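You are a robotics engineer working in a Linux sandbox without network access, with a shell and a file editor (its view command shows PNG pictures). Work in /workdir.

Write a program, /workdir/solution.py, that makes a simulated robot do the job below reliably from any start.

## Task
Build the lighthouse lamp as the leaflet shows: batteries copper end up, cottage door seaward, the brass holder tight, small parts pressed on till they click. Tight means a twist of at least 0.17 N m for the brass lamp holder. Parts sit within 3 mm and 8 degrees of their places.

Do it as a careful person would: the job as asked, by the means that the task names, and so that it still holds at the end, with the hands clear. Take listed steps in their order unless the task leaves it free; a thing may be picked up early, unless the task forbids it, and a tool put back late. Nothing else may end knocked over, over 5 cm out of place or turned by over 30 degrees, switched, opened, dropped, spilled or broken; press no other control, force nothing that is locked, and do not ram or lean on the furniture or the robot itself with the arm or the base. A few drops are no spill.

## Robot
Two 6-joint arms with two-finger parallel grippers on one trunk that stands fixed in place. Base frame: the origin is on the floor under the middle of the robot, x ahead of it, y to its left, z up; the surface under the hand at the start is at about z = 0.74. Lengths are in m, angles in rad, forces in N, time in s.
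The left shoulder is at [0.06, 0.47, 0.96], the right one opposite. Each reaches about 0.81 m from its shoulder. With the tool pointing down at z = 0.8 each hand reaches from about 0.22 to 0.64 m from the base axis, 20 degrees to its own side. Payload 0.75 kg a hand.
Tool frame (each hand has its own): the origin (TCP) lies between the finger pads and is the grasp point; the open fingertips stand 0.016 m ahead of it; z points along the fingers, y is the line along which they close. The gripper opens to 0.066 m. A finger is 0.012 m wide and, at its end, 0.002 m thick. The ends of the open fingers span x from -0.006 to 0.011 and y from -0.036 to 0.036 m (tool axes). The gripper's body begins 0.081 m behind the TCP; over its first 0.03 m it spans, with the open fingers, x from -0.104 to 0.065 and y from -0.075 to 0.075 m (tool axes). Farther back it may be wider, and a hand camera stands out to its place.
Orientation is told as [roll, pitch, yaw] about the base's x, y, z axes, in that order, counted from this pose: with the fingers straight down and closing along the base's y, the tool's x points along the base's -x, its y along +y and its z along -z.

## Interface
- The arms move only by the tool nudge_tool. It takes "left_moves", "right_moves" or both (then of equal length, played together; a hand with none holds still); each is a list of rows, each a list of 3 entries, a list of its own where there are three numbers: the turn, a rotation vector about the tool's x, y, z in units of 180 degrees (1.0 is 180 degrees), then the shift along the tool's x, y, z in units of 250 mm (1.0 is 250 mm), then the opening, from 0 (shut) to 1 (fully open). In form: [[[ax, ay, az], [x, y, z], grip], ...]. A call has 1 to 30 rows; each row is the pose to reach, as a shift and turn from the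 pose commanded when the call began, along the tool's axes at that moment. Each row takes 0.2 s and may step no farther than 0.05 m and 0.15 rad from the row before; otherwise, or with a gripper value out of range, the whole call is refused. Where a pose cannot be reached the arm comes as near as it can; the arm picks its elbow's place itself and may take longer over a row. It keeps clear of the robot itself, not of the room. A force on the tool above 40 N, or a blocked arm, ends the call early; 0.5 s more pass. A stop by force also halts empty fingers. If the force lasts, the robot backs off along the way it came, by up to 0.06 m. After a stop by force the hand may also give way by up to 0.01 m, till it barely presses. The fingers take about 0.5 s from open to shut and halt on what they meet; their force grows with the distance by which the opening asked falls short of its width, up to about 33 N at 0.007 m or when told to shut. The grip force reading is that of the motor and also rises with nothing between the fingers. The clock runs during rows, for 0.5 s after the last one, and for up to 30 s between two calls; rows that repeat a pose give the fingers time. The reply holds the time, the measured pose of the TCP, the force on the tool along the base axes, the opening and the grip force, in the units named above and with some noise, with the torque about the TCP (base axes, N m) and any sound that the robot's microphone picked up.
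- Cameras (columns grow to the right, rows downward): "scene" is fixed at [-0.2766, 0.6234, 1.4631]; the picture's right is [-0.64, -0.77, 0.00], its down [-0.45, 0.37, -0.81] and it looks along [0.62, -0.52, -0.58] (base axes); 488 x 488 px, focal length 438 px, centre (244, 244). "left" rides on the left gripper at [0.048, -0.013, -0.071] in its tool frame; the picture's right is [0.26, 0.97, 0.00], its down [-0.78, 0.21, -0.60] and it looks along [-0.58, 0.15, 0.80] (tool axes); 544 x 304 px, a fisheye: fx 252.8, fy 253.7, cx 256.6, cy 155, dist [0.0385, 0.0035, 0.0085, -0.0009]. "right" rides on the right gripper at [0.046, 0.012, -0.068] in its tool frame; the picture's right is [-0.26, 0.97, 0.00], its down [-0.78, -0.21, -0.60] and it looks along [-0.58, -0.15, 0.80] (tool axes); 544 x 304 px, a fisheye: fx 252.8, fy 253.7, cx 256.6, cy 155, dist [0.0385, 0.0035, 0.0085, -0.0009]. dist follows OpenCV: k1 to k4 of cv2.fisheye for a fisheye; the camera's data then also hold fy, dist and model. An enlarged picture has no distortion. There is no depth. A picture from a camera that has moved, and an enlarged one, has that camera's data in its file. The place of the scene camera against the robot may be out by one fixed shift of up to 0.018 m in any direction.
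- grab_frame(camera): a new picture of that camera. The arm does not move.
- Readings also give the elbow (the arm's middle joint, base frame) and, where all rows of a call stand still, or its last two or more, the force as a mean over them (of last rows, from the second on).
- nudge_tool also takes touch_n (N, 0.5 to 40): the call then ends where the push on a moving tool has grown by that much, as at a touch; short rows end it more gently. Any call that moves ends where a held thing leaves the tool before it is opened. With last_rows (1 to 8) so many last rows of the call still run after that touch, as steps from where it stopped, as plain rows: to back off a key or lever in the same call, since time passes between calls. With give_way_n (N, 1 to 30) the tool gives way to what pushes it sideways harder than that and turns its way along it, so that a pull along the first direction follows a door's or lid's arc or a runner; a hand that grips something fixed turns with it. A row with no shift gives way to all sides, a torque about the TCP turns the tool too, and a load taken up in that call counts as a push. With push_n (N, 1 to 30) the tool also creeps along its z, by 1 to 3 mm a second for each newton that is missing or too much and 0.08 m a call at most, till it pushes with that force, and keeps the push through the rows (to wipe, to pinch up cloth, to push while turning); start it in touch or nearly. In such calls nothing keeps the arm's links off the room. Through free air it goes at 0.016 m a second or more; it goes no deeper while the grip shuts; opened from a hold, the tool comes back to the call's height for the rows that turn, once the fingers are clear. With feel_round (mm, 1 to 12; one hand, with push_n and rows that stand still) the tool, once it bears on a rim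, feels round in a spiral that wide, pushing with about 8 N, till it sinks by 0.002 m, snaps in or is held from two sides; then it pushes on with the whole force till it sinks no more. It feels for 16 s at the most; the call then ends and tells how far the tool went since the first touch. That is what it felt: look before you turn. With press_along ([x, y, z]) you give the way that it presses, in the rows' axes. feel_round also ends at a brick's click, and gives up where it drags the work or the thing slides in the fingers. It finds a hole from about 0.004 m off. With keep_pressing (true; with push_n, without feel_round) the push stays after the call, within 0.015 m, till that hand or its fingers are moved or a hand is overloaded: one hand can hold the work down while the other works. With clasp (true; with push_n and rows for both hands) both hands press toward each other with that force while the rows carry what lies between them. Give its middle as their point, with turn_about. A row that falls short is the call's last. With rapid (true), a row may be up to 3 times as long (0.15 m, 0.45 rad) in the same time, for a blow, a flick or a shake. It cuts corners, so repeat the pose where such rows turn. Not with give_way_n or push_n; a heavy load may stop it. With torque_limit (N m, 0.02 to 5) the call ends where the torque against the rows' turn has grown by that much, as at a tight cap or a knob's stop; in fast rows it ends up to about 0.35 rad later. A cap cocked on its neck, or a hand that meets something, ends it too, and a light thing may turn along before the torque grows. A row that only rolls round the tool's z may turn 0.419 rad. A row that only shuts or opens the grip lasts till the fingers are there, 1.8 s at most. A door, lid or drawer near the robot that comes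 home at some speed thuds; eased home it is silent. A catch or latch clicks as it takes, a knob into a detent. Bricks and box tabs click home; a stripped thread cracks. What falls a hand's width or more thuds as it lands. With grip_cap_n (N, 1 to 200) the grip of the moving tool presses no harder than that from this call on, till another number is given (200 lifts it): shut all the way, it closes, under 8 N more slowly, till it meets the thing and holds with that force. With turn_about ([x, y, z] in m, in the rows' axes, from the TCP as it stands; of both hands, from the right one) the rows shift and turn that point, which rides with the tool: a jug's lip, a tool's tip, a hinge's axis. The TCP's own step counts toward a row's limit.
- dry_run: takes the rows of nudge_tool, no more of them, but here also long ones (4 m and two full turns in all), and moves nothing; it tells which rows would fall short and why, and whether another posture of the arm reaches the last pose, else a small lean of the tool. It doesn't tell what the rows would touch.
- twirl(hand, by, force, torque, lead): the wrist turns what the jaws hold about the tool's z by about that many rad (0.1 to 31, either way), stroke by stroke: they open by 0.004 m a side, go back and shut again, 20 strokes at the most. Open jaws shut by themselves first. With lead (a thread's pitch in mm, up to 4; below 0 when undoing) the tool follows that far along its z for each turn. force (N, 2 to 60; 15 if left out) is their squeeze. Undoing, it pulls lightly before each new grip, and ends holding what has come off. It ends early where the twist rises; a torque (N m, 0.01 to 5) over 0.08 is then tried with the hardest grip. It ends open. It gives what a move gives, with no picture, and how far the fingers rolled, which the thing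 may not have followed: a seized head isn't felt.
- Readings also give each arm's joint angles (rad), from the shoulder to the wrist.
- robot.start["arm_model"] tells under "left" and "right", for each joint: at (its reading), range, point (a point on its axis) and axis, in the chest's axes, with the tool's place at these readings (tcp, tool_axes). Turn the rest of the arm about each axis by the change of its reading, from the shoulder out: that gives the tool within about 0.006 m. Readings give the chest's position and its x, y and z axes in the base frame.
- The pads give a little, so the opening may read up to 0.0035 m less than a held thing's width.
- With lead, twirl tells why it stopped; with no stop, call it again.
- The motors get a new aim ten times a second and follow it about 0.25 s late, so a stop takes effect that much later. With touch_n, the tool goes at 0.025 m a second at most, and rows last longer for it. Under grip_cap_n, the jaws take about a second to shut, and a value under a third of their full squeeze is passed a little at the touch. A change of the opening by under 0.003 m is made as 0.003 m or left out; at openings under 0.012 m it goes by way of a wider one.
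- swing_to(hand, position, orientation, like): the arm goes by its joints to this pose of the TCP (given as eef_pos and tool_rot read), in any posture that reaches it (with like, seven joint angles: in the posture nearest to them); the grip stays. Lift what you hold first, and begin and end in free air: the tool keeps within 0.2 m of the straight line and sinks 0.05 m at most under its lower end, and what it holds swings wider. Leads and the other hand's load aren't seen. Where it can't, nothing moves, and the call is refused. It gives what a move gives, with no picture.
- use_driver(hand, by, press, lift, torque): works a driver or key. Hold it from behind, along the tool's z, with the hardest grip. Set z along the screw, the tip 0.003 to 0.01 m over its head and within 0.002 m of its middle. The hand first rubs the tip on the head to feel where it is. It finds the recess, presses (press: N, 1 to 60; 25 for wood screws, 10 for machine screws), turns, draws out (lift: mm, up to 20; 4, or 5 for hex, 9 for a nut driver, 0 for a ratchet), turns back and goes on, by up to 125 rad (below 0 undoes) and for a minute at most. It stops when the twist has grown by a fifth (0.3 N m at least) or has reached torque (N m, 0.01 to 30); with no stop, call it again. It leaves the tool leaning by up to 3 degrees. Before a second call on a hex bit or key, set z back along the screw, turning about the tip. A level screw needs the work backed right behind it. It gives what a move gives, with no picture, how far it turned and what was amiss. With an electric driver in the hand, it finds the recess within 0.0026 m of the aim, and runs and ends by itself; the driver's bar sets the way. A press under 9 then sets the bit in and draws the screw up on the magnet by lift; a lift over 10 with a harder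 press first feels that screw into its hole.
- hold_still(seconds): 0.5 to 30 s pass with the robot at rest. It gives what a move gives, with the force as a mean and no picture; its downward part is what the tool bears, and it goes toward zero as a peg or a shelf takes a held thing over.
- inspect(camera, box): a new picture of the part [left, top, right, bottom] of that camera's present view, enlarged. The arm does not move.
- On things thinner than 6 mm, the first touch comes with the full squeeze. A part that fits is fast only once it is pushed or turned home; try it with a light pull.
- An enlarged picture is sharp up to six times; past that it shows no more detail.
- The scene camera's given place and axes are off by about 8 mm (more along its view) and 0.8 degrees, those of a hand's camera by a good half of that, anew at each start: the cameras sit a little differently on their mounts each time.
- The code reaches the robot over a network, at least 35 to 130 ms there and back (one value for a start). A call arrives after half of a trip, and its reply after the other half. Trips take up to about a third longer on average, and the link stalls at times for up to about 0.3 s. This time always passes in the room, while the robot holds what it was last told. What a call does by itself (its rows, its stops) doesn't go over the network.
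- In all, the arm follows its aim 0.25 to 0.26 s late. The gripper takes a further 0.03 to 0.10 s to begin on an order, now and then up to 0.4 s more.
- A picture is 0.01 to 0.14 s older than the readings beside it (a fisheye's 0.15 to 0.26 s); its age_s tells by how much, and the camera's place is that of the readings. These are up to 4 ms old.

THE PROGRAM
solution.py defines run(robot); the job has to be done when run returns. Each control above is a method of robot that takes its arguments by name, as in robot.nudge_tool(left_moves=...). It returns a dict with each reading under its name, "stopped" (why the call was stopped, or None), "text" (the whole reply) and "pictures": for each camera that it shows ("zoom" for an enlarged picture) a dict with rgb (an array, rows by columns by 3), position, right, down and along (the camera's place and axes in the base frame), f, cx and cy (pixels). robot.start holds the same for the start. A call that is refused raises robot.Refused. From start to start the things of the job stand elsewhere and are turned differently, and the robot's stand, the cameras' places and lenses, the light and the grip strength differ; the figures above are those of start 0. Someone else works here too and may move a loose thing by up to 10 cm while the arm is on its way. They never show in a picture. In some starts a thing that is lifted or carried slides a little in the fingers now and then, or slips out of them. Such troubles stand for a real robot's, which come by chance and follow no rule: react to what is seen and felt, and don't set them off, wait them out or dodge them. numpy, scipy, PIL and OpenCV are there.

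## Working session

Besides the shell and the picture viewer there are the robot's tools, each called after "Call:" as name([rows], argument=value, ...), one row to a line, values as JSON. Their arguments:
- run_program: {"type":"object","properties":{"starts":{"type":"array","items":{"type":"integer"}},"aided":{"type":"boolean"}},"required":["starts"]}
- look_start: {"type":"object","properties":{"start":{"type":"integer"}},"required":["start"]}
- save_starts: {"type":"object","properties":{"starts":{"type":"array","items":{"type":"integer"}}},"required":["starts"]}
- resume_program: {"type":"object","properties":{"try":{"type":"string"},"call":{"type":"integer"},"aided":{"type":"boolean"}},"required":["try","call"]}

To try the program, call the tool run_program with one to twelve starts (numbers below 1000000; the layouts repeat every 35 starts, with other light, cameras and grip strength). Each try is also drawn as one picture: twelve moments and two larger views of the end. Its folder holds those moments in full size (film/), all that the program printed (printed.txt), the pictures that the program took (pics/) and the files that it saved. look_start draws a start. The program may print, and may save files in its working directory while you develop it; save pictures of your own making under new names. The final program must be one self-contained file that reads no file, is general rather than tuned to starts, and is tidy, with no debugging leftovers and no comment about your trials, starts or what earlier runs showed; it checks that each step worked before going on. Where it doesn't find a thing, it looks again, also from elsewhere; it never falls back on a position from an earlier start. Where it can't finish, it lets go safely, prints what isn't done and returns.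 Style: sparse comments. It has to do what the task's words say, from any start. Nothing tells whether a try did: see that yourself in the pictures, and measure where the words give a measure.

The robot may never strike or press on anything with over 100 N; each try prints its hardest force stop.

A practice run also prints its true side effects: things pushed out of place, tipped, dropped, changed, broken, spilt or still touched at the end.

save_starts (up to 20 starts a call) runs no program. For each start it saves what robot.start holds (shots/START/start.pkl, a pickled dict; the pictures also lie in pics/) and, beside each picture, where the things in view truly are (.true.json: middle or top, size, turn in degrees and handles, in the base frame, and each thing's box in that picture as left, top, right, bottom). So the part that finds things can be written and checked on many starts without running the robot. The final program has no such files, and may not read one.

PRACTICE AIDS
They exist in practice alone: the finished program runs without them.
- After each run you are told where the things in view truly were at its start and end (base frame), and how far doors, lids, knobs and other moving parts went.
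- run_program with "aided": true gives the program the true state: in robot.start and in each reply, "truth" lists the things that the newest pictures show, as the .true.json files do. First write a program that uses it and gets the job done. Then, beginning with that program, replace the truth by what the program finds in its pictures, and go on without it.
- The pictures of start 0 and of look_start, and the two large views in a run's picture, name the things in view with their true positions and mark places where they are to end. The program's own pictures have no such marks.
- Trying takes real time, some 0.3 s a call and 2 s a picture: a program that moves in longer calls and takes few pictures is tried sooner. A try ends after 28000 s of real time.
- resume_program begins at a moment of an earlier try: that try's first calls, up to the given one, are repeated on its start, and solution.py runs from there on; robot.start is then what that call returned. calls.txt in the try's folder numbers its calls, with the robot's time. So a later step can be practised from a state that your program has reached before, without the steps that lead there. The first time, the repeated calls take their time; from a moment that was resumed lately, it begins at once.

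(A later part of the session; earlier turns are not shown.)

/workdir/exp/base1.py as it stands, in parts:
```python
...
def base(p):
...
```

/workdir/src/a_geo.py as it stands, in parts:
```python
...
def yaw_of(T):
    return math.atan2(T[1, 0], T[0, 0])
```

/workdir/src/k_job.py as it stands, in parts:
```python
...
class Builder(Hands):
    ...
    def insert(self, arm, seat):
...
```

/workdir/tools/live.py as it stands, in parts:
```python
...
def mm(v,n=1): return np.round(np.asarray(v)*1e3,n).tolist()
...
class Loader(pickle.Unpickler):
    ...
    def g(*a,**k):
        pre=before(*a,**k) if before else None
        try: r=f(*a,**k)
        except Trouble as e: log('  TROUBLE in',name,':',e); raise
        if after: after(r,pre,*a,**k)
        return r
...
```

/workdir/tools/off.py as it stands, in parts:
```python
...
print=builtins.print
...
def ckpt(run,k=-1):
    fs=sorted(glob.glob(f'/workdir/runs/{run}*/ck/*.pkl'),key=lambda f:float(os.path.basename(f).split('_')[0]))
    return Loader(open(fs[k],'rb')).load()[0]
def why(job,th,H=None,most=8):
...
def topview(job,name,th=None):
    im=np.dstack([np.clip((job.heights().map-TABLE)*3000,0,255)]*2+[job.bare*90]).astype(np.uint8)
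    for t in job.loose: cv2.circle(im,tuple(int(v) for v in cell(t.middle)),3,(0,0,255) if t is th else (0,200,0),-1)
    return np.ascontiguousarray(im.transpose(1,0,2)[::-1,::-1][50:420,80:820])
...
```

```bash
cd /workdir && cat src/c_parts.py tools/hooks.py tools/main.py
```

```text
# ---------------------------------------------------------------- the kit

def finger_mesh(width):
    mesh = Mesh()
    for side in (1, -1):
        rings = []
        for x0, x1, y0, y1, z in ((-24, 25, 6, 29, -47), (-15.8, 16.8, 4, 20.35, -25), (-1.05, 8.9, -0.07, 1.58, 16.1)):
            a, b = sorted(side * (width / MM / 2 + y) for y in (y0, y1))
            rings.append(np.array([[x1, a, z], [x1, b, z], [x0, b, z], [x0, a, z]]) * MM)
        mesh.loft([np.tile(rings[0].mean(0), (4, 1)), *rings, np.tile(rings[-1].mean(0), (4, 1))], "black")
    return mesh.done()


def circle(x, y, r, z):
    t = np.linspace(0, 2 * math.pi, 25)
    return np.c_[x + r * np.cos(t), y + r * np.sin(t), np.full(25, z)]


ROD, CELLS, BUOY_PEG, BOAT_PEG = (18, 56), (24.15, -46), (-46, 12), (-43, -50)


def base_mesh():
    mesh = Mesh().block([0, 0, 2.5, 65.4, 102.5, 2.5, 67.4, 104.5, 4.5, 67.4, 104.5, 18.9, 67.3, 104.4, 19.4,
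                         66.5, 103.6, 21.1, 64.4, 101.5, 22, 0, 0, 22], ["sand"] * 4 + ["land"] * 3)
    mesh.lathe([0, 21.9, 34.6, 21.9, 34.6, 27, 24.1, 27, 24.1, 31.8, 0, 31.8], "stone", ROD)
    mesh.lathe([0, 31.7, 2.8, 31.7, 2.8, 159.4, 1.8, 160.4, 0, 160.4], "brass", ROD, 16)
    mesh.block([0, 0, 21.9, 20.45, 34.4, 21.9, 20.45, 34.4, 38, 0, 0, 38], "black", CELLS)
    for k in (-22, 0, 22):
        mesh.line(circle(CELLS[0], CELLS[1] + k, 7.57, 38))
    for peg in (BUOY_PEG, BOAT_PEG):
        mesh.lathe([0, 21.9, 2.65, 21.9, 2.65, 28.8, 0, 28.8], "brass", peg, 12)
    y = np.linspace(-101, 101, 61)
    mesh.line(np.c_[-21.5 - 2.05 * np.sin(y * math.pi / 35), y, np.full(61, 22)])
    mesh.line(np.c_[-28.55 - 1.64 * np.cos(y * math.pi / 26.25 - 0.32), y, np.full(61, 22)])
    return mesh.done(0.9)


def ring_mesh(r, paint):
    return Mesh().lathe([8, 6, r - 4.2, 6, r - 4.2, 0, r, 0, r - 2, 22, r - 6.5, 22, r - 6.5, 26, r - 8.5, 28, 8, 28, 8, 6], paint).done()


def cottage_mesh():
    return Mesh().block([34.7, 20.7, 0, 39, 25, 0, 39, 25, 58.6, 34.7, 20.7, 58.6, 34.7, 20.7, 0], ["white"] * 3 + ["any"]).done()


def roof_mesh():
    mesh = Mesh().block([0, 0, 0, 34, 20, 0, 34, 20, 7.3, 43, 27.9, 7.3, 43, 27.9, 15.3, 43, 8, 29.4, 0, 0, 29.4], "slate")
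    return mesh.lathe([0, 29.3, 2.85, 29.3, 2.85, 37, 0, 37], "brass", n=12).done(0.5)


def dome_mesh():
    mesh = Mesh().lathe([0, 0, 15.5, 0, 17.3, 2, 17.3, 7, 25.1, 7, 25.1, 16, 17, 25, 6.8, 30, 0, 30], "red")
    return mesh.lathe([0, 29.9, 3, 29.9, 3, 37.2, 2.2, 38, 0, 38], "brass", n=12).done()


def holder_mesh():
    mesh = lathe([3, 0, 9, 0, 9, 9, 11.8, 9, 11.8, 22, 5.6, 22, 4.4, 20.8, 4.4, 13, 3, 13, 3, 0], "brass")
    mesh.rough = 0.0004
    return mesh


def boat_mesh():
    half = np.array([[30.5, 1], [17, 9], [0, 11.4], [-17, 9], [-30.5, 1]])
    plans = [np.c_[np.vstack([half, -half]) * k, np.full(10, z)] * MM for k, z in ((0, 0), (0.79, 0), (1, 14.2), (0, 14.2))]
    return Mesh().loft(plans, "blue").block([0, 0, 14.1, 8.7, 6.8, 14.1, 8.7, 6.8, 20.8, 0, 0, 20.8], "white").done()


def rack_mesh():
    mesh = Mesh().block([0, 0, 0, 89, 24.5, 0, 89, 24.5, 14.5, 0, 0, 14.5], "any")
    for x, r in ((-65, 7.5), (-21.5, 7.5), (22, 7.5), (65, 4.7)):
        mesh.lathe([r, 14.5, r, 14.6, 0, 14.6], "hole", (x, 0), 16)
    return mesh.done()


def lathe(profile, paints):
    return Mesh().lathe(profile, paints, n=24).done()


def leaflet_mesh():
    z = np.arange(0, 265, 11)
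    rings = [np.array([[0.58 * h + x, y, h] for x, y in ((12, -213), (12, 213), (-3, 213), (-3, -213))]) * MM for h in z]
    return Mesh().loft([rings[0] * (1, 0, 1), *rings, rings[-1] * (1, 0, 1)], "any").done()


class Kind:
    """A sort of part: its shape, the paint it is spotted by, and the height and width of its grip in mm.
    It is laid out at one of its tilts; after a fall it may also rest at one of its falls, or rolled onto a flank.
    Let go at a tilt of tip, it drops upright. turns counts the turns about its axis that look alike, 0 for any.
    lugs are further points at which it can be taken just to move it."""

    def __init__(self, name, mesh, paint, grip=(0, 0), tilts=(0,), falls=(), rolls=(), tip=0, turns=0, count=1, lugs=()):
        self.name, self.mesh, self.paint, self.turns, self.count = name, mesh, paint, turns, count
        self.tilts, self.usual, self.tip, self.size = np.radians([*tilts, *falls]), len(tilts), math.radians(tip), mesh.V.max(0)
        self.rests = np.vstack([rot_y(self.tilts), rot_about(0, np.radians(rolls))])
        self.grip, self.width = UP * grip[0] * MM, grip[1] * MM
        self.lugs = np.array([self.grip, mesh.middle, *(np.array(lug) * MM for lug in lugs)])
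        self.flip = pose(UP * self.size[2], rot_y(math.pi))

    def resting(self, xy, R, level=TABLE):
        return pose([*(xy[:2] - (R @ self.mesh.middle)[:2]), level - (self.mesh.V @ R[2]).min()], R)

    def headings(self, R):
        """An orientation in all its turns about the vertical that look different."""
        turns = self.turns if abs(R[2, 2]) > 0.999 else 1
        return rot_z(np.arange(24 // turns if turns else 1) * math.pi / 12) @ R


BASE, LEAFLET = base_mesh(), leaflet_mesh()
KINDS = {kind.name: kind for kind in [
    Kind("battery", lathe([0, 0, 7, 0, 7, 33, 7, 48.3, 2.4, 48.3, 2.4, 50, 0, 50], ["navy"] * 2 + ["copper"] * 2 + ["any"] * 2),
         "navy", (33, 14), (0, 90), count=3),
    Kind("buoy", lathe([0, 9, 3.4, 9, 3.4, 1.25, 4.65, 0, 10, 0, 10, 11, 4, 26, 3, 30, 0, 30], "yellow"), "brass", (7, 20), (0, 90, 110), tip=26),
    Kind("boat", boat_mesh(), "navy", (10, 22), rolls=(81, 125, 180), turns=2, lugs=[(0, 0, 21)]),
    Kind("cottage", cottage_mesh(), "white", (45, 50), falls=(90, -90), rolls=(90,), turns=2,
         lugs=[(37, 0, 54), (-37, 0, 54), *itertools.product((33, -33), (19, -19), [29.3])]),
    Kind("roof", roof_mesh(), "slate", (13, 56), falls=(90, 169), rolls=(90, 139), turns=2, lugs=[(0, 0, 36)]),
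    Kind("chimney", lathe([0, 9, 3.4, 9, 3.4, 1.2, 4.7, 0, 7.5, 0, 7.5, 18, 6.5, 20, 0, 20], "copper"), "copper", (11, 15), (0, 90)),
    *(Kind(f"ring {2 * r + 1}", ring_mesh(r, paint), paint, (13, 2 * r - 1), falls=(95, 180), tip=35)
      for r, paint in zip(range(29, 20, -2), itertools.cycle(("white", "red")))),
    Kind("gallery", lathe([4, 0, 21.3, 0, 28.1, 7, 28.1, 19, 23.5, 19, 21.7, 17, 21.7, 12, 4, 12, 4, 0], "black"), "black", (14, 56),
         falls=(90, 180), tip=60),
    Kind("holder", holder_mesh(), "brass", (16, 24), falls=(90, 112, 180), tip=20),
    Kind("bulb", lathe([0, 0, 3, 0, 4, 1, 4, 8, 8, 8, 8, 17.8, 8, 23.7, 5.3, 28.5, 2.3, 29.8, 0, 29.8], ["any"] * 3 + ["white"] * 2 + ["cream"] * 4),
         "white", (17, 16), (90,)),
    Kind("glass", lathe([17.8, 0, 21.1, 0, 21.1, 4, 21.1, 50, 21.1, 54, 17.8, 54, 17.8, 50, 17.8, 4, 17.8, 0],
                        ["black", "black", "any", "black"] * 2), "black", (42, 42), falls=(90,)),
    Kind("dome", dome_mesh(), "red", (13, 50), falls=(90, 139), tip=45),
    Kind("finial", lathe([0, 9, 3.4, 9, 3.4, 1.2, 4.7, 0, 7, 0, 7, 10.8, 5.5, 15.1, 0.9, 20.5, 0, 20.5], "brass"), "brass", (8, 14), (0, 90),
         falls=(110,), tip=20),
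    Kind("rack", rack_mesh(), "hole", turns=1)]}


# Parts whose outline is the same upside down, and what tells their ends apart: a mark's middle and normal, and a plain spot beside it.
REVERSIBLE = ("cottage", "chimney", "glass")
MARKS = {"cottage": ((0, -0.025, 0.012), (0, -1, 0), (0.016, -0.025, 0.01)), "chimney": ((0, 0, 0.0015), (0, 0, -1), (0, 0.0058, 0))}


class Thing:
    def __init__(self, kind, T, quality=0.0):
        self.kind, self.mesh, self.T, self.quality = kind, kind.mesh, T, quality
        self.ends_known, self.hauls, self.fast, self.eye, self.lay = False, 0, False, None, T

    @property
    def middle(self):
        return apply(self.T, self.mesh.middle)

    @property
    def tilt(self):
        return angle(self.T[:3, 2], UP)


class Seat:
    """A part's place on the base, in mm, and the kind that carries it there. entry is the length of its close fit.
    A fit without a lead-in is started at a slant: above 0 for a plug, below 0 for a sleeve.
    For a part that clicks, crown is the opening at which the fingertips bear on its top, and the height of that."""

    def __init__(self, name, xy, z, entry, on=None, yaw=0.0, slant=0.0, crown=None):
        self.kind, self.T = KINDS[name], pose(np.array([*xy, z]) * MM, rot_z(yaw))
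        self.entry, self.on, self.slant, self.crown = entry * MM, on, slant, crown


SEATS = [
    *(Seat("battery", (CELLS[0], CELLS[1] + k), 22, 16, slant=0.14) for k in (22, 0, -22)),
    Seat("buoy", BUOY_PEG, 22, 7, crown=(9, 24.7)),
    Seat("boat", BOAT_PEG, 22, 7, yaw=math.pi / 2, crown=(0, 20.8)),
    Seat("cottage", CELLS, 22, 16, yaw=-math.pi / 2, slant=-0.06),
    Seat("roof", CELLS, 73.3, 7.3, "cottage", yaw=-math.pi / 2, slant=0.06),
    Seat("chimney", CELLS, 102.7, 7.6, "roof", crown=(0, 20)),
    *(Seat(f"ring {59 - 4 * k}", ROD, 28 + 22 * k, 6, f"ring {63 - 4 * k}") for k in range(5)),
    Seat("gallery", ROD, 138, 22.4),
    Seat("holder", ROD, 154, 6.4),
    Seat("bulb", ROD, 168, 8, "holder", crown=(10, 28.6)),
    Seat("glass", ROD, 150, 7, "gallery"),
    Seat("dome", ROD, 197, 7, "glass"),
    Seat("finial", ROD, 227, 8, "dome", crown=(6, 18))]
HOLDER = next(seat for seat in SEATS if seat.kind.name == "holder")


def _dev(A,B,R=np.eye(3)):
    g=gap(A,B); return f"{mm(R.T@g[:3])} {np.degrees(R.T@g[3:]).round(1).tolist()}"
def _lean(T): return round(math.degrees(math.atan2(-T[2,0],-T[2,2])))
_plan=plan
def plan(arms,heights,thing,*a,**k):
    t=time.time(); r=_plan(arms,heights,thing,*a,**k)
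    log('PLAN',thing.kind.name,mm(thing.middle,0),round(math.degrees(thing.tilt)),*(('NONE',) if r is None else (r[0].hand,'lean',_lean(r[1]),'halt',None if r[2] is None else (mm(r[2].T[:2,3],0),round(math.degrees(angle(r[2].T[:3,2],UP)))))),f'{time.time()-t:.1f}s'); return r
_rough=rough_grip
def rough_grip(arms,heights,thing):
    t=time.time(); r=_rough(arms,heights,thing)
    log('HAUL',thing.kind.name,mm(thing.middle,0),round(math.degrees(thing.tilt)),r and (r[0].hand,'lean',_lean(r[1]),'closing',(r[1][:3,1]@thing.T[:3,:3]).round(2),'at',mm(apply(inv(thing.T)@r[1],[.004,0,.0161]),0),r[2]),f'{time.time()-t:.1f}s'); return r
Arm.force=property(lambda s:np.array(s.reply.get(s.hand + "_mean force", s.reply[s.hand + "_force"])))
watch(Hands,'unload',before=lambda s,a,*x:log('  UNLOAD',a.held.kind.name,'w',mm(a.width)))
def _refit(r,pre,s,v,th): log('  refit',th.kind.name,round(th.quality,2),_dev(r,pre),'up',r[2,:3].round(2))
watch(Hands,'confirm',_refit,lambda s,v,th:(keep(v,'refit '+th.kind.name,[(th.mesh,th.T)]),th.T)[1])
import collections
FITS=collections.deque(maxlen=14)
watch(Fit,'__init__',lambda r,pre,f,*a,**k:FITS.append(f))
def _hold(v,pre,s,a):
    f=next((f for f in FITS if f.T is a.held.T),FITS[-1]); log('  hold',round(f.score,2),f.count,'w',mm(a.width),_dev(a.hold@pose(a.held.kind.grip),pre@pose(a.held.kind.grip)),'at',mm(apply(a.hold,a.held.kind.grip)),'lean',_lean(v.tool)); keep(v,'hold '+a.held.kind.name,[(a.held.mesh,f.T)],prior=v.tool@pre,base=s.base)
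watch(Hands,'check_hold',_hold,lambda s,a:a.hold)
def _line(r,pre,a,T,*x,**k):
    if a.held: log('    line z',mm(T[2,3]-TABLE),'err',_dev(a.tool@a.hold,T@a.hold),a.force.round().tolist())
watch(Arm,'line',_line)
watch(Arm,'press',lambda r,pre,a,T,f,*x,**k:log('    press',f,*mm(x),'z',mm(T[2,3]-TABLE),'err',_dev(a.tool,T),a.force.round().tolist(),'w',mm(a.width)))
_locate=Builder.locate
def _loc(s,v,seat):
    th=s.built[seat]; goal=s.goal(seat)
    try: _locate(s,v,seat)
    finally:
        f=FITS[-1]; log('  SEATED',seat.kind.name,round(f.score,2),_dev(f.T,alike(th.kind,goal,f.T)),s.sounds); keep(v,'seated '+th.kind.name,[(th.mesh,f.T)],base=s.base)
Builder.locate=_loc
def _track(r,pre,s,v,*a): log('  base',round(r.score,2),r.count,_dev(r.T,pre)); a[0]>.002 and keep(v,'site',[(BASE,s.base)]+[(t.mesh,t.T) for t in s.built.values()],base=s.base)
watch(Builder,'track_base',_track,lambda s,*a:s.base)
watch(Builder,'enter',lambda r,pre,s,a,seat,tool,k:log('  ENTER',k,r,_dev(a.tool@a.hold,tool@a.hold),a.force.round().tolist()))
watch(Builder,'push_home',lambda r,pre,s,a,seat,tool:log('  HOME',r,mm(a.held.T[2,3]-s.goal(seat)[2,3]),a.sounds))
watch(Arm,'sink',lambda r,pre,a,T,rad:log('    sink z',mm(T[2,3]-TABLE),'err',_dev(a.tool@a.hold,T@a.hold),a.force.round().tolist()))
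watch(Hands,'seek',lambda r,pre,s,k:pre and log('  SOUGHT',[(t.kind.name,mm(t.middle,0),round(math.degrees(t.tilt)),round(t.quality,2)) for t in s.loose if t.kind in pre],'missing',[k.name for k in s.missing()]),lambda s,k:s.missing())
def print(*a,file=None,_p=print):
    if file: return _p(*a,file=file)
    log('PRINT',*a)
def _stock(s,views):
    for k,v in enumerate(views): keep(v,f'survey{k:02d}',base=s.base)
watch(Room,'take_stock',before=_stock)
watch(Builder,'stance_over',lambda r,pre,s,th,*a:log('  OVER',r[0].hand,r[1][2,:3].round(2)))

watch(Builder,'twist',lambda r,pre,s,a,*x:log('  TWIST',np.round(r,2),'w',mm(a.width),a.reply[a.hand+'_finger_force'],a.sounds))
watch(Builder,'stroke_on',lambda r,pre,s,th:log('  STROKE',r[0].hand,_lean(r[1]),round(math.degrees(r[2]))))

def _surveyed(r,pre,job):
    log('base',mm(job.base[:2,3]),yaw_of(job.base),[mm(a.offsets) for a in job.arms])
    log('FOUND',len(job.loose),' '.join(f"{th.kind.name}:{th.quality:.2f}" for th in job.loose),[(MESHES[id(m)],mm(T[:2,3],0),round(yaw_of(T),2)) for m,T in job.fixed])
    cv2.imwrite('map.png',np.dstack([np.clip((job.heights().map-TABLE)*3000,0,255)]*2+[job.bare*90]).astype(np.uint8).transpose(1,0,2)[::-1,::-1])
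    checkpoint(job)
watch(Room,'survey',_surveyed)
watch(Builder,'advance',lambda r,pre,job:checkpoint(job,SEATS[job.done-1].kind.name))
SLIP=float(open('/workdir/tools/slip.txt').read()); _rng=np.random.default_rng(); _move=Room.move
def _slipmove(s,arm,goal):
    if not(arm.held and arm.opening and _rng.random()<SLIP) or getattr(arm.held,'tossed',0): return _move(s,arm,goal)
    k=int(_rng.integers(2,8)); call=arm.call; o=arm.opening; arm.held.tossed=1
    def loose(name,**kw):
        key=arm.hand+'_moves'
        if name!='nudge_tool' or len(kw[key])<k+6: return call(name,**kw)
        kw[key]=[[a,b,g if i<k else min(1,g+.3)] for i,(a,b,g) in enumerate(kw[key][:k+3])]; call(name,**kw); del arm.call
        call(name,**{key:[[[0,0,0],[0,0,0],o/OPEN]]*3}); arm.lose_command(); log('TOSSED',arm.held.kind.name,'row',k,mm(arm.tool[:3,3],0)); raise Trouble('tossed')
    arm.call=loose
    try: _move(s,arm,goal)
    finally: arm.__dict__.pop('call',None)
if SLIP: Room.move=_slipmove
import os
os.environ['OMP_NUM_THREADS']=os.environ['OPENBLAS_NUM_THREADS']='1'
import sys; sys.path.insert(0,'/workdir/tools')
from live import *
import traceback, resource
cv2.setNumThreads(1)
def run(robot):
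    REC[0]=rb=Rec(robot); t=time.time()
    try:
        job=restore(robot.start) if robot.start['time']>1 else Builder(rb)
        job.build(); undone=SEATS[job.done:]
        log('END',[s.kind.name for s in undone],round(time.time()-t),'s real',round(time.process_time()),'s cpu',resource.getrusage(0).ru_maxrss//1024,'MB')
    except Exception: log(traceback.format_exc()[-1200:])
```

```bash
cd /workdir && grep -n -E "PLAN|HAUL|PRINT|SOUGHT|CHECKPOINT|FOUND|UNLOAD|refit|^base| base \[" runs/044_start30/log.txt | cut -c1-260 | head -80
```

```text
1:98 base [456.9, -45.7] 0.005398936121027968 [[9.3, 1.3, 4.3, 11.4, 26.3, 45.5], [3.0, 4.2, -6.3, 9.0, 11.1, 60.0]]
2:98 FOUND 19 buoy:0.99 chimney:1.00 dome:0.98 ring 55:0.94 gallery:0.87 ring 51:0.89 boat:0.89 ring 43:0.89 holder:0.89 finial:0.93 roof:0.90 cottage:0.88 ring 47:0.86 battery:0.85 battery:0.88 ring 59:0.89 battery:0.84 bulb:0.82 glass:0.66 [('LEAFLET', [684.
3:99 CHECKPOINT 0  t 193.3
4:99 HAUL buoy [571.0, -27.0, 748.0] 110 None 0.3s
5:99 HAUL bulb [612.0, -122.0, 748.0] 90 None 0.3s
6:99 PLAN battery [572.0, -117.0, 765.0] 0 right lean 15 halt None 0.3s
7:103   refit battery 0.85 [-1.3, 0.1, -1.8] [-0.4, 0.5, -0.0] up [-0. -0.  1.]
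25:125 CHECKPOINT 1 battery t 238.0
26:125 HAUL buoy [571.0, -27.0, 748.0] 110 None 0.1s
27:125 HAUL bulb [612.0, -122.0, 748.0] 90 ('right', 'lean', -23, 'closing', array([ 0.  , -1.  , -0.09]), 'at', [1.0, -0.0, 16.0], 0.034) 0.1s
28:127   refit bulb 0.79 [-0.3, -0.6, -0.1] [-0.4, 0.3, 2.3] up [-1.   -0.   -0.01]
30:131   UNLOAD bulb w 14.9
33:138   refit bulb 0.92 [1.3, -2.8, 0.5] [-0.0, -0.5, -2.3] up [-1.   -0.   -0.02]
34:138 PLAN battery [490.0, -347.0, 765.0] 0 right lean 7 halt None 0.2s
35:140   refit battery 0.8 [-1.8, 1.6, -1.0] [0.5, 0.3, 0.0] up [-0.  0.  1.]
53:163 CHECKPOINT 2 battery t 309.9
54:163 HAUL buoy [571.0, -27.0, 748.0] 110 None 0.1s
55:163 PLAN battery [502.0, -505.0, 765.0] 1 right lean 8 halt None 0.2s
56:166   refit battery 0.84 [-2.7, 0.2, -1.9] [-0.4, 0.5, -0.0] up [-0. -0.  1.]
75:190 CHECKPOINT 3 battery t 355.6
76:190 PLAN buoy [571.0, -27.0, 748.0] 110 NONE 0.1s
77:190 HAUL buoy [571.0, -27.0, 748.0] 110 None 0.1s
78:190 HAUL ring 55 [591.0, 67.0, 754.0] 0 ('left', 'lean', -23, 'closing', array([-0.89, -0.46,  0.01]), 'at', [2.0, -3.0, 5.0], 0.066) 0.5s
79:193   refit ring 55 0.99 [-1.3, 0.7, -1.4] [-0.6, 0.4, -0.0] up [-0. -0.  1.]
81:199   UNLOAD ring 55 w 52.7
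84:206   refit ring 55 0.97 [0.2, 1.4, -0.7] [0.1, -0.0, -0.0] up [-0. -0.  1.]
85:206 PLAN buoy [571.0, -27.0, 748.0] 110 NONE 0.1s
86:206 HAUL buoy [571.0, -27.0, 748.0] 110 None 0.1s
87:206 HAUL chimney [296.0, -96.0, 748.0] 89 ('right', 'lean', 0, 'closing', array([ 0.  , -1.  ,  0.01]), 'at', [4.0, 0.0, 11.0], 0.034) 0.3s
88:209   refit chimney 1.0 [-0.7, -0.0, 0.6] [-0.5, -0.1, 0.4] up [-1. -0.  0.]
90:214   UNLOAD chimney w 13.8
93:222   refit chimney 1.0 [-1.4, 0.9, -0.0] [0.0, 0.0, 0.5] up [-1. -0.  0.]
94:222 PLAN buoy [571.0, -27.0, 748.0] 110 NONE 0.1s
95:222 HAUL buoy [571.0, -27.0, 748.0] 110 None 0.1s
96:222 HAUL finial [383.0, 138.0, 747.0] 90 ('left', 'lean', 0, 'closing', array([-0.,  1.,  0.]), 'at', [4.0, 0.0, 8.0], 0.034) 0.4s
97:225   refit finial 0.89 [-0.5, -0.3, -0.5] [-0.1, -0.3, -0.5] up [-1. -0.  0.]
99:231   UNLOAD finial w 13.0
102:238   refit finial 0.82 [-0.9, 0.5, -0.9] [-0.1, -0.1, 0.2] up [-1. -0.  0.]
103:238 PLAN buoy [571.0, -27.0, 748.0] 110 NONE 0.1s
104:238 HAUL buoy [571.0, -27.0, 748.0] 110 None 0.1s
105:238 HAUL ring 47 [608.0, 159.0, 754.0] 0 ('left', 'lean', 15, 'closing', array([0.27, 0.96, 0.  ]), 'at', [3.0, -1.0, 4.0], 0.058) 0.5s
106:240   refit ring 47 0.94 [-1.3, 0.1, -1.1] [0.0, -0.3, -0.0] up [-0.  0.  1.]
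108:245   UNLOAD ring 47 w 44.3
111:252   refit ring 47 0.85 [-0.7, -1.4, -1.3] [-0.1, -0.0, -0.0] up [0. 0. 1.]
112:252 PLAN buoy [571.0, -27.0, 748.0] 110 NONE 0.1s
113:252 HAUL buoy [571.0, -27.0, 748.0] 110 None 0.1s
115:252 PRINT Setback: the buoy cannot be brought to its place.
118:258   SOUGHT [('buoy', [573.0, -30.0, 748.0], 110, np.float64(0.97))] missing []
119:258 PLAN buoy [573.0, -30.0, 748.0] 110 NONE 0.0s
120:258 HAUL buoy [573.0, -30.0, 748.0] 110 None 0.1s
122:258 PRINT Setback: the buoy cannot be brought to its place.
125:333   SOUGHT [('buoy', [571.0, -25.0, 755.0], 0, np.float64(0.59))] missing []
126:333 PLAN buoy [571.0, -25.0, 755.0] 0 NONE 0.1s
127:333 HAUL buoy [571.0, -25.0, 755.0] 0 ('right', 'lean', 30, 'closing', array([-0.9 ,  0.44, -0.  ]), 'at', [1.0, 2.0, 6.0], 0.034) 0.5s
128:335   refit buoy 0.95 [3.2, -16.7, 13.3] [-106.4, -29.4, 0.0] up [ 0.31 -0.89 -0.34]
130:335 PRINT Setback: the buoy has moved.
133:339 PLAN buoy [570.0, -28.0, 748.0] 110 NONE 0.1s
134:339 HAUL buoy [570.0, -28.0, 748.0] 110 None 0.1s
136:339 PRINT Setback: the buoy cannot be brought to its place.
139:415   SOUGHT [('buoy', [568.0, -32.0, 755.0], 0, np.float64(0.53))] missing []
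140:415 PLAN buoy [568.0, -32.0, 755.0] 0 NONE 0.1s
141:415 HAUL buoy [568.0, -32.0, 755.0] 0 ('right', 'lean', 30, 'closing', array([-0.89,  0.46, -0.  ]), 'at', [2.0, 4.0, 6.0], 0.034) 0.3s
142:417   refit buoy 0.96 [6.2, -10.6, 13.3] [-106.2, -29.3, 0.1] up [ 0.29 -0.89 -0.34]
144:417 PRINT Setback: the buoy has moved.
147:421 PLAN buoy [570.0, -29.0, 748.0] 110 NONE 0.1s
148:421 HAUL buoy [570.0, -29.0, 748.0] 110 None 0.1s
150:421 PRINT Setback: the buoy cannot be brought to its place.
153:497   SOUGHT [('buoy', [570.0, -24.0, 755.0], 0, np.float64(0.5))] missing []
154:497 PLAN buoy [570.0, -24.0, 755.0] 0 right lean 30 halt None 0.1s
155:499   refit buoy 0.96 [3.9, -17.8, 13.2] [-106.2, -29.2, 0.3] up [ 0.23 -0.91 -0.34]
157:499 PRINT Setback: the buoy has moved.
160:503 PLAN buoy [570.0, -29.0, 748.0] 110 NONE 0.1s
161:503 HAUL buoy [570.0, -29.0, 748.0] 110 None 0.2s
163:503 PRINT Setback: the buoy cannot be brought to its place.
166:579   SOUGHT [('buoy', [567.0, -32.0, 755.0], 0, np.float64(0.53))] missing []
167:579 PLAN buoy [567.0, -32.0, 755.0] 0 NONE 0.1s
168:579 HAUL buoy [567.0, -32.0, 755.0] 0 ('right', 'lean', 23, 'closing', array([-0.87,  0.5 , -0.  ]), 'at', [1.0, 1.0, 12.0], 0.034) 0.3s
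169:581   refit buoy 0.98 [6.2, -10.3, 13.2] [-106.1, -29.3, 0.2] up [ 0.25 -0.9  -0.34]
171:581 PRINT Setback: the buoy has moved.
174:585 PLAN buoy [570.0, -29.0, 748.0] 110 NONE 0.1s
```

```bash
cd /workdir && cat tools/live.py tools/off.py tools/show.py; ls runs/044_start30 | head -80
```

```text
"""sources as one namespace + logging, for experiments"""
import glob, pickle, sys, time, os, types, functools
for _f in sorted(glob.glob('/workdir/src/*.py')): exec(compile(open(_f).read(),_f,'exec'))
np.set_printoptions(suppress=True,precision=4,linewidth=200)
class Rec:
    """passes calls on and counts them"""
    def __init__(s,robot): s.r=robot; s.start=robot.start; s.Refused=robot.Refused; s.n=0; s.last=robot.start
    def __getattr__(s,n):
        if n.startswith('__'): raise AttributeError(n)
        def f(**k):
            s.n+=1; r=getattr(s.r,n)(**k)
            if 'time' in r:
                s.last=r
                extra=[l for l in r['text'].split('\n') if not l.startswith(('time','left_','right_','chest','left joints','right joints')) and 'joints allow' not in l and not l.startswith('stops so far')]
                extra=[l for l in extra if 'stops so far' not in l]
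                if extra or r['stopped']: log('   REPLY',n,r['stopped'],' | '.join(extra)[:400])
            return r
        return f
REC=[None]; LOG=[None]
def log(*a):
    if LOG[0] is None: LOG[0]=open('log.txt','w',buffering=1)
    print(REC[0].n if REC[0] else 0,*a,file=LOG[0])
def pack(v,**k):
    return dict(png=cv2.imencode('.png',v.rgb)[1],f=v.f,c=v.c,hand=v.arm.hand,width=v.width,read=v.read,T=v.T,**k)
def mm(v,n=1): return np.round(np.asarray(v)*1e3,n).tolist()
MESHES={id(k.mesh):k.name for k in KINDS.values()}; MESHES[id(BASE)]='BASE'; MESHES[id(LEAFLET)]='LEAFLET'
class Saver(pickle.Pickler):
    def persistent_id(s,o):
        if isinstance(o,Rec): return ('robot',)
        if isinstance(o,Kind): return ('kind',o.name)
        if isinstance(o,Seat): return ('seat',SEATS.index(o))
        if isinstance(o,Mesh) and id(o) in MESHES: return ('mesh',MESHES[id(o)])
        if isinstance(o,(Heights,View)): return ('none',)
class Loader(pickle.Unpickler):
    def find_class(s,m,n): return globals()[n] if m=='live' else super().find_class(m,n)
    def load(s):
        job,n=super().load(); job.__dict__.setdefault('refuted',[]); job.__dict__.setdefault('upset',set()); job.__dict__.setdefault('done',len(job.built))
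        for t in [*job.loose,*job.built.values()]:
            for k,v in dict(hauls=0,eye=None,lay=t.T,fast=False).items(): t.__dict__.setdefault(k,v)
        return job,n
    def persistent_load(s,p):
        return {'robot':lambda:REC[0],'kind':lambda:KINDS[p[1]],'seat':lambda:SEATS[p[1]],'none':lambda:None,'mesh':lambda:KINDS[p[1]].mesh if p[1] in KINDS else globals()[p[1]]}[p[0]]()
def checkpoint(job,label=''):
    r=job.arms[0].call('hold_still',seconds=.5); os.makedirs('ck',exist_ok=True); c,job.cached=job.cached,None
    with open(f"ck/{r['time']:.1f}_{r['left_eef_pos'][0]:.3f}_{r['right_eef_pos'][0]:.3f}.pkl",'wb') as f: Saver(f).dump((job,REC[0].n))
    job.cached=c; log('CHECKPOINT',len(job.built),label,'t',r['time'])
def restore(start):
    fs=glob.glob('/workdir/runs/*/ck/*.pkl')
    def d(f):
        t,a,b=map(float,os.path.basename(f)[:-4].split('_')); return (round(abs(t-start['time'])/2+abs(a-start['left_eef_pos'][0])*300+abs(b-start['right_eef_pos'][0])*300,1),-os.path.getmtime(f))
    f=min(fs,key=d); job,n=Loader(open(f,'rb')).load(); REC[0].n=n; job.__dict__.setdefault('lost',None); job.__dict__.setdefault('sweeps',0); job.sounds=job.arms[1].sounds=job.arms[0].sounds; log('RESTORED',f,d(f)[0]); return job
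def keep(view,tag,things=(),**k):
    os.makedirs('views',exist_ok=True)
    pickle.dump(pack(view,tag=tag,tool=view.tool,things=[(MESHES[id(m)],T) for m,T in things],blockers=[(MESHES[id(m)],T) for m,T in view.blockers if id(m) in MESHES],wood=view.arm.wood,**k),open(f"views/{REC[0].n:04d}_{tag.replace(' ','')}.pkl",'wb'))
def watch(cls,name,after=None,before=None):
    f=getattr(cls,name)
    @functools.wraps(f)
    def g(*a,**k):
        pre=before(*a,**k) if before else None
        try: r=f(*a,**k)
        except Trouble as e: log('  TROUBLE in',name,':',e); raise
        if after: after(r,pre,*a,**k)
        return r
    setattr(cls,name,g)
if os.path.exists('/workdir/tools/hooks.py'): exec(compile(open('/workdir/tools/hooks.py').read(),'hooks.py','exec'))
import sys; sys.path.insert(0,'/workdir/tools')
from live import *
import live, builtins
print=builtins.print
REC[0]=Rec.__new__(Rec); REC[0].n=0; LOG[0]=open('/dev/null','w')
def ckpt(run,k=-1):
    fs=sorted(glob.glob(f'/workdir/runs/{run}*/ck/*.pkl'),key=lambda f:float(os.path.basename(f).split('_')[0]))
    return Loader(open(fs[k],'rb')).load()[0]
def why(job,th,H=None,most=8):
    kind=th.kind; holds=holds_of(kind); H=H or job.heights(th); rows=[]
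    for k,arm in enumerate(job.arms):
        tools=(spins_of(kind,th.T)@inv(holds)[:,None]).reshape(-1,4,4); tools=tools[tools[:,2,2]<-0.2]
        q=arm.inverse(np.stack([tools,tools@BACK_OFF,shifted(tools,UP*0.025)])); room=arm.room(q).min(0); ok=room>-0.1
        if not ok.any(): continue
        tools,q,room=tools[ok],q[:,ok],room[ok]
        f=H.round_hand(arm,q[0],finger_points(gape(kind))); b=H.round_arm(arm,q[:2]).min(0)
        bad=np.maximum(.02-room,0)*.1+np.maximum(.001-f,0)+np.maximum(.004-b,0)
        rows+=[(bad[i],arm.hand,live._lean(tools[i]),round(math.degrees(math.atan2(tools[i][1,2],tools[i][0,2]))),round(float(room[i]),2),round(float(f[i])*1e3,1),round(float(b[i])*1e3,1),q[:,i].round(2).tolist()) for i in range(len(tools))]
    for r in sorted(rows)[:most]: print('    ',r[1:])
def topview(job,name,th=None):
    im=np.dstack([np.clip((job.heights().map-TABLE)*3000,0,255)]*2+[job.bare*90]).astype(np.uint8)
    for t in job.loose: cv2.circle(im,tuple(int(v) for v in cell(t.middle)),3,(0,0,255) if t is th else (0,200,0),-1)
    return np.ascontiguousarray(im.transpose(1,0,2)[::-1,::-1][50:420,80:820])
class Stub: pass
def loadv(f):
    p=pickle.load(open(f,'rb')); v=View(dict(rgb=cv2.imdecode(p['png'],1),f=p['f'],cx=p['c'][0]+.5,cy=p['c'][1]+.5),p['T'])
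    v.blockers=[(finger_mesh(p['width']),p['tool'])]+[((KINDS[n].mesh if n in KINDS else globals()[n]),T) for n,T in p['blockers']]
    v.arm=Stub(); v.arm.wood=p['wood']; v.tool=p['tool']; return v,p
def confirm_off(v,kind,T):
    h=Hands.__new__(Hands); th=Thing(kind,T); h.loose=[th]; h.refuted=[]; Hands.confirm.__wrapped__(h,v,th); return th
"""show.py run pattern... : montage of kept views with their outlines"""
import sys; sys.path.insert(0,'/workdir/tools')
from dev import *
def mesh_of(n): return KINDS[n].mesh if n in KINDS else globals()[n]
def load_view(f):
    p=pickle.load(open(f,'rb')); v=View(dict(rgb=cv2.imdecode(p['png'],1),f=p['f'],cx=p['c'][0]+.5,cy=p['c'][1]+.5),p['T'])
    v.__dict__.update({k:p[k] for k in p if k not in('png','c','blockers')}); v.blockers=[(finger_mesh(v.width),v.tool)]+[(mesh_of(n),T) for n,T in p['blockers']]
    v.arm=Dummy(None); v.arm.wood=p['wood']; v.name=f.split('/')[-1][:-4]; return v
def files(run,*pats): return sorted({f for p in pats for f in glob.glob(f'/workdir/runs/{run}*/views/*{p}*')})
if __name__=='__main__':
    fs=files(*sys.argv[1:]); ims=[]; cols=2 if len(fs)<=4 else 3 if len(fs)<=6 else 4 if len(fs)<=12 else 6; size=min(544,1500//cols)
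    for f in fs[:30]:
        v=load_view(f); im=draw(v,[(mesh_of(n),T) for n,T in v.things],1); k=size/max(im.shape); im=cv2.resize(im,None,fx=k,fy=k,interpolation=cv2.INTER_AREA)
        cv2.putText(im,v.name,(3,12),0,.42,(0,255,0),1); ims.append(im)
    mont(ims,'/workdir/v/g.png',cols)
calls.txt
ck
film
film.png
log.txt
map.png
pics
printed.txt
solution.py
views
```

```bash
cd /workdir && for s in 27 33; do echo == $s; grep -n -E "^[0-9]+ base \[|PLAN buoy|HAUL buoy|SOUGHT" runs/044_start$s/log.txt | cut -c1-200 | head -9; done; cat > exp/why_buoy.py <<'E'
import sys; sys.path.insert(0,'/workdir/tools')
from off import *
ims=[]
for s in (27,30,33):
    job=ckpt(f'044_start{s}',0)
    th=[t for t in job.loose if t.kind.name=='buoy'][0]
    print(s,'base',mm(job.base[:3,3]),round(yaw_of(job.base),2),'buoy',mm(th.middle),th.T[:3,2].round(2),[ (mm(T[:2,3]),round(yaw_of(T),2)) for m,T in job.fixed])
    why(job,th,most=5)
    ims.append(topview(job,'x',th))
cv2.imwrite('/workdir/v/g.png',np.vstack(ims))
E
python3 exp/why_buoy.py
```

```text
== 27
1:98 base [464.5, -155.5] -0.012441927369060721 [[0.5, -3.3, 4.1, -40.1, -63.4, 28.6], [-10.8, -0.4, 0.7, -8.8, 0.8, 21.4]]
12:117   SOUGHT [('battery', [601.0, -302.0, 765.0], 0, np.float64(0.89)), ('battery', [411.0, -303.0, 765.0], 1, np.float64(0.81)), ('battery', [546.0, -242.0, 747.0], 91, np.float64(0.84))] missing 
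81:209 PLAN buoy [648.0, -257.0, 748.0] 110 right lean -35 halt ([350.0, -489.0], 26) 2.2s
90:225   SOUGHT [('buoy', [663.0, -168.0, 748.0], 110, np.float64(0.9))] missing []
91:225 PLAN buoy [663.0, -168.0, 748.0] 110 NONE 0.1s
92:225 HAUL buoy [663.0, -168.0, 748.0] 110 None 0.1s
100:241 PLAN buoy [663.0, -168.0, 748.0] 110 NONE 0.0s
101:241 HAUL buoy [663.0, -168.0, 748.0] 110 None 0.1s
109:255 PLAN buoy [663.0, -168.0, 748.0] 110 NONE 0.1s
== 33
1:98 base [460.6, 46.7] -0.01394240495671088 [[-18.6, 1.4, -2.8, 24.4, -16.9, -35.1], [-28.1, -0.6, -0.2, 47.2, 39.7, -33.3]]
4:99 HAUL buoy [610.0, -78.0, 748.0] 110 None 0.3s
38:157 HAUL buoy [610.0, -78.0, 748.0] 110 None 0.1s
60:182 HAUL buoy [610.0, -78.0, 748.0] 110 None 0.1s
82:209 PLAN buoy [610.0, -78.0, 748.0] 110 NONE 0.1s
83:209 HAUL buoy [610.0, -78.0, 748.0] 110 None 0.1s
91:222 PLAN buoy [610.0, -78.0, 748.0] 110 NONE 0.0s
92:222 HAUL buoy [610.0, -78.0, 748.0] 110 None 0.1s
100:236 PLAN buoy [610.0, -78.0, 748.0] 110 NONE 0.1s
27 base [464.5, -155.5, 740.0] -0.01 buoy [648.0, -257.3, 748.0] [-0.11 -0.93 -0.35] [([704.4, -268.0], 0.09), ([560.5, -427.2], 1.57)]
     ('right', 28, 83, 0.04, 2.7, 7.0, [[0.22, 1.2, 0.63, 0.49, 1.19, -1.39], [0.18, 1.08, 0.72, 0.49, 1.22, -1.41], [0.22, 1.15, 0.63, 0.49, 1.23, -1.37]])
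     ('right', 28, 83, 0.05, 4.3, 7.0, [[0.21, 1.19, 0.63, 0.49, 1.19, -1.4], [0.18, 1.08, 0.72, 0.49, 1.23, -1.41], [0.21, 1.15, 0.64, 0.49, 1.23, -1.38]])
     ('right', -28, 83, 0.06, 0.6, 7.3, [[0.2, 1.18, 0.67, 0.5, 1.18, 1.72], [0.17, 1.07, 0.75, 0.5, 1.22, 1.71], [0.2, 1.14, 0.67, 0.49, 1.21, 1.74]])
     ('right', -20, 83, 0.01, 5.7, 10.2, [[0.24, 1.23, 0.53, 0.35, 1.27, 1.85], [0.22, 1.12, 0.61, 0.35, 1.31, 1.83], [0.24, 1.19, 0.53, 0.34, 1.31, 1.86]])
     ('right', 35, 83, 0.05, -0.3, 7.0, [[0.18, 1.19, 0.71, 0.65, 1.14, -1.52], [0.14, 1.07, 0.81, 0.65, 1.17, -1.55], [0.18, 1.14, 0.72, 0.64, 1.16, -1.5]])
30 base [456.9, -45.7, 740.0] 0.01 buoy [570.6, -27.4, 748.0] [-0.25  0.9  -0.35] [([684.3, -50.0], -0.06), ([560.3, -317.6], 1.57)]
     ('left', -50, -75, -0.01, -1.9, -104.2, [[-0.63, 1.26, 0.7, -0.91, 0.64, -1.87], [-0.6, 1.06, 1.01, -1.05, 0.61, -1.68], [-0.63, 1.2, 0.74, -0.89, 0.66, -1.9]])
     ('left', 50, -75, -0.02, 2.9, -108.3, [[-0.64, 1.27, 0.66, -0.88, 0.66, 1.22], [-0.6, 1.06, 0.98, -1.02, 0.62, 1.41], [-0.64, 1.21, 0.69, -0.85, 0.68, 1.19]])
     ('left', -43, -75, -0.08, 2.9, -103.1, [[-0.65, 1.32, 0.49, -0.61, 0.79, -2.18], [-0.62, 1.09, 0.86, -0.71, 0.71, -2.02], [-0.65, 1.26, 0.53, -0.6, 0.81, -2.19]])
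     ('left', 58, -75, -0.0, -3.9, -108.9, [[-0.62, 1.24, 0.78, -1.23, 0.6, 1.57], [-0.58, 1.06, 1.08, -1.38, 0.61, 1.78], [-0.62, 1.18, 0.82, -1.19, 0.61, 1.53]])
     ('left', 50, -75, -0.04, 1.9, -110.3, [[-0.64, 1.28, 0.62, -0.86, 0.67, 1.2], [-0.6, 1.07, 0.96, -1.01, 0.62, 1.4], [-0.64, 1.22, 0.66, -0.84, 0.68, 1.18]])
33 base [460.6, 46.7, 740.0] -0.01 buoy [610.4, -77.8, 748.0] [ 0.41 -0.85 -0.34] [([693.3, 54.0], 0.09), ([555.8, -225.2], 1.55)]
```

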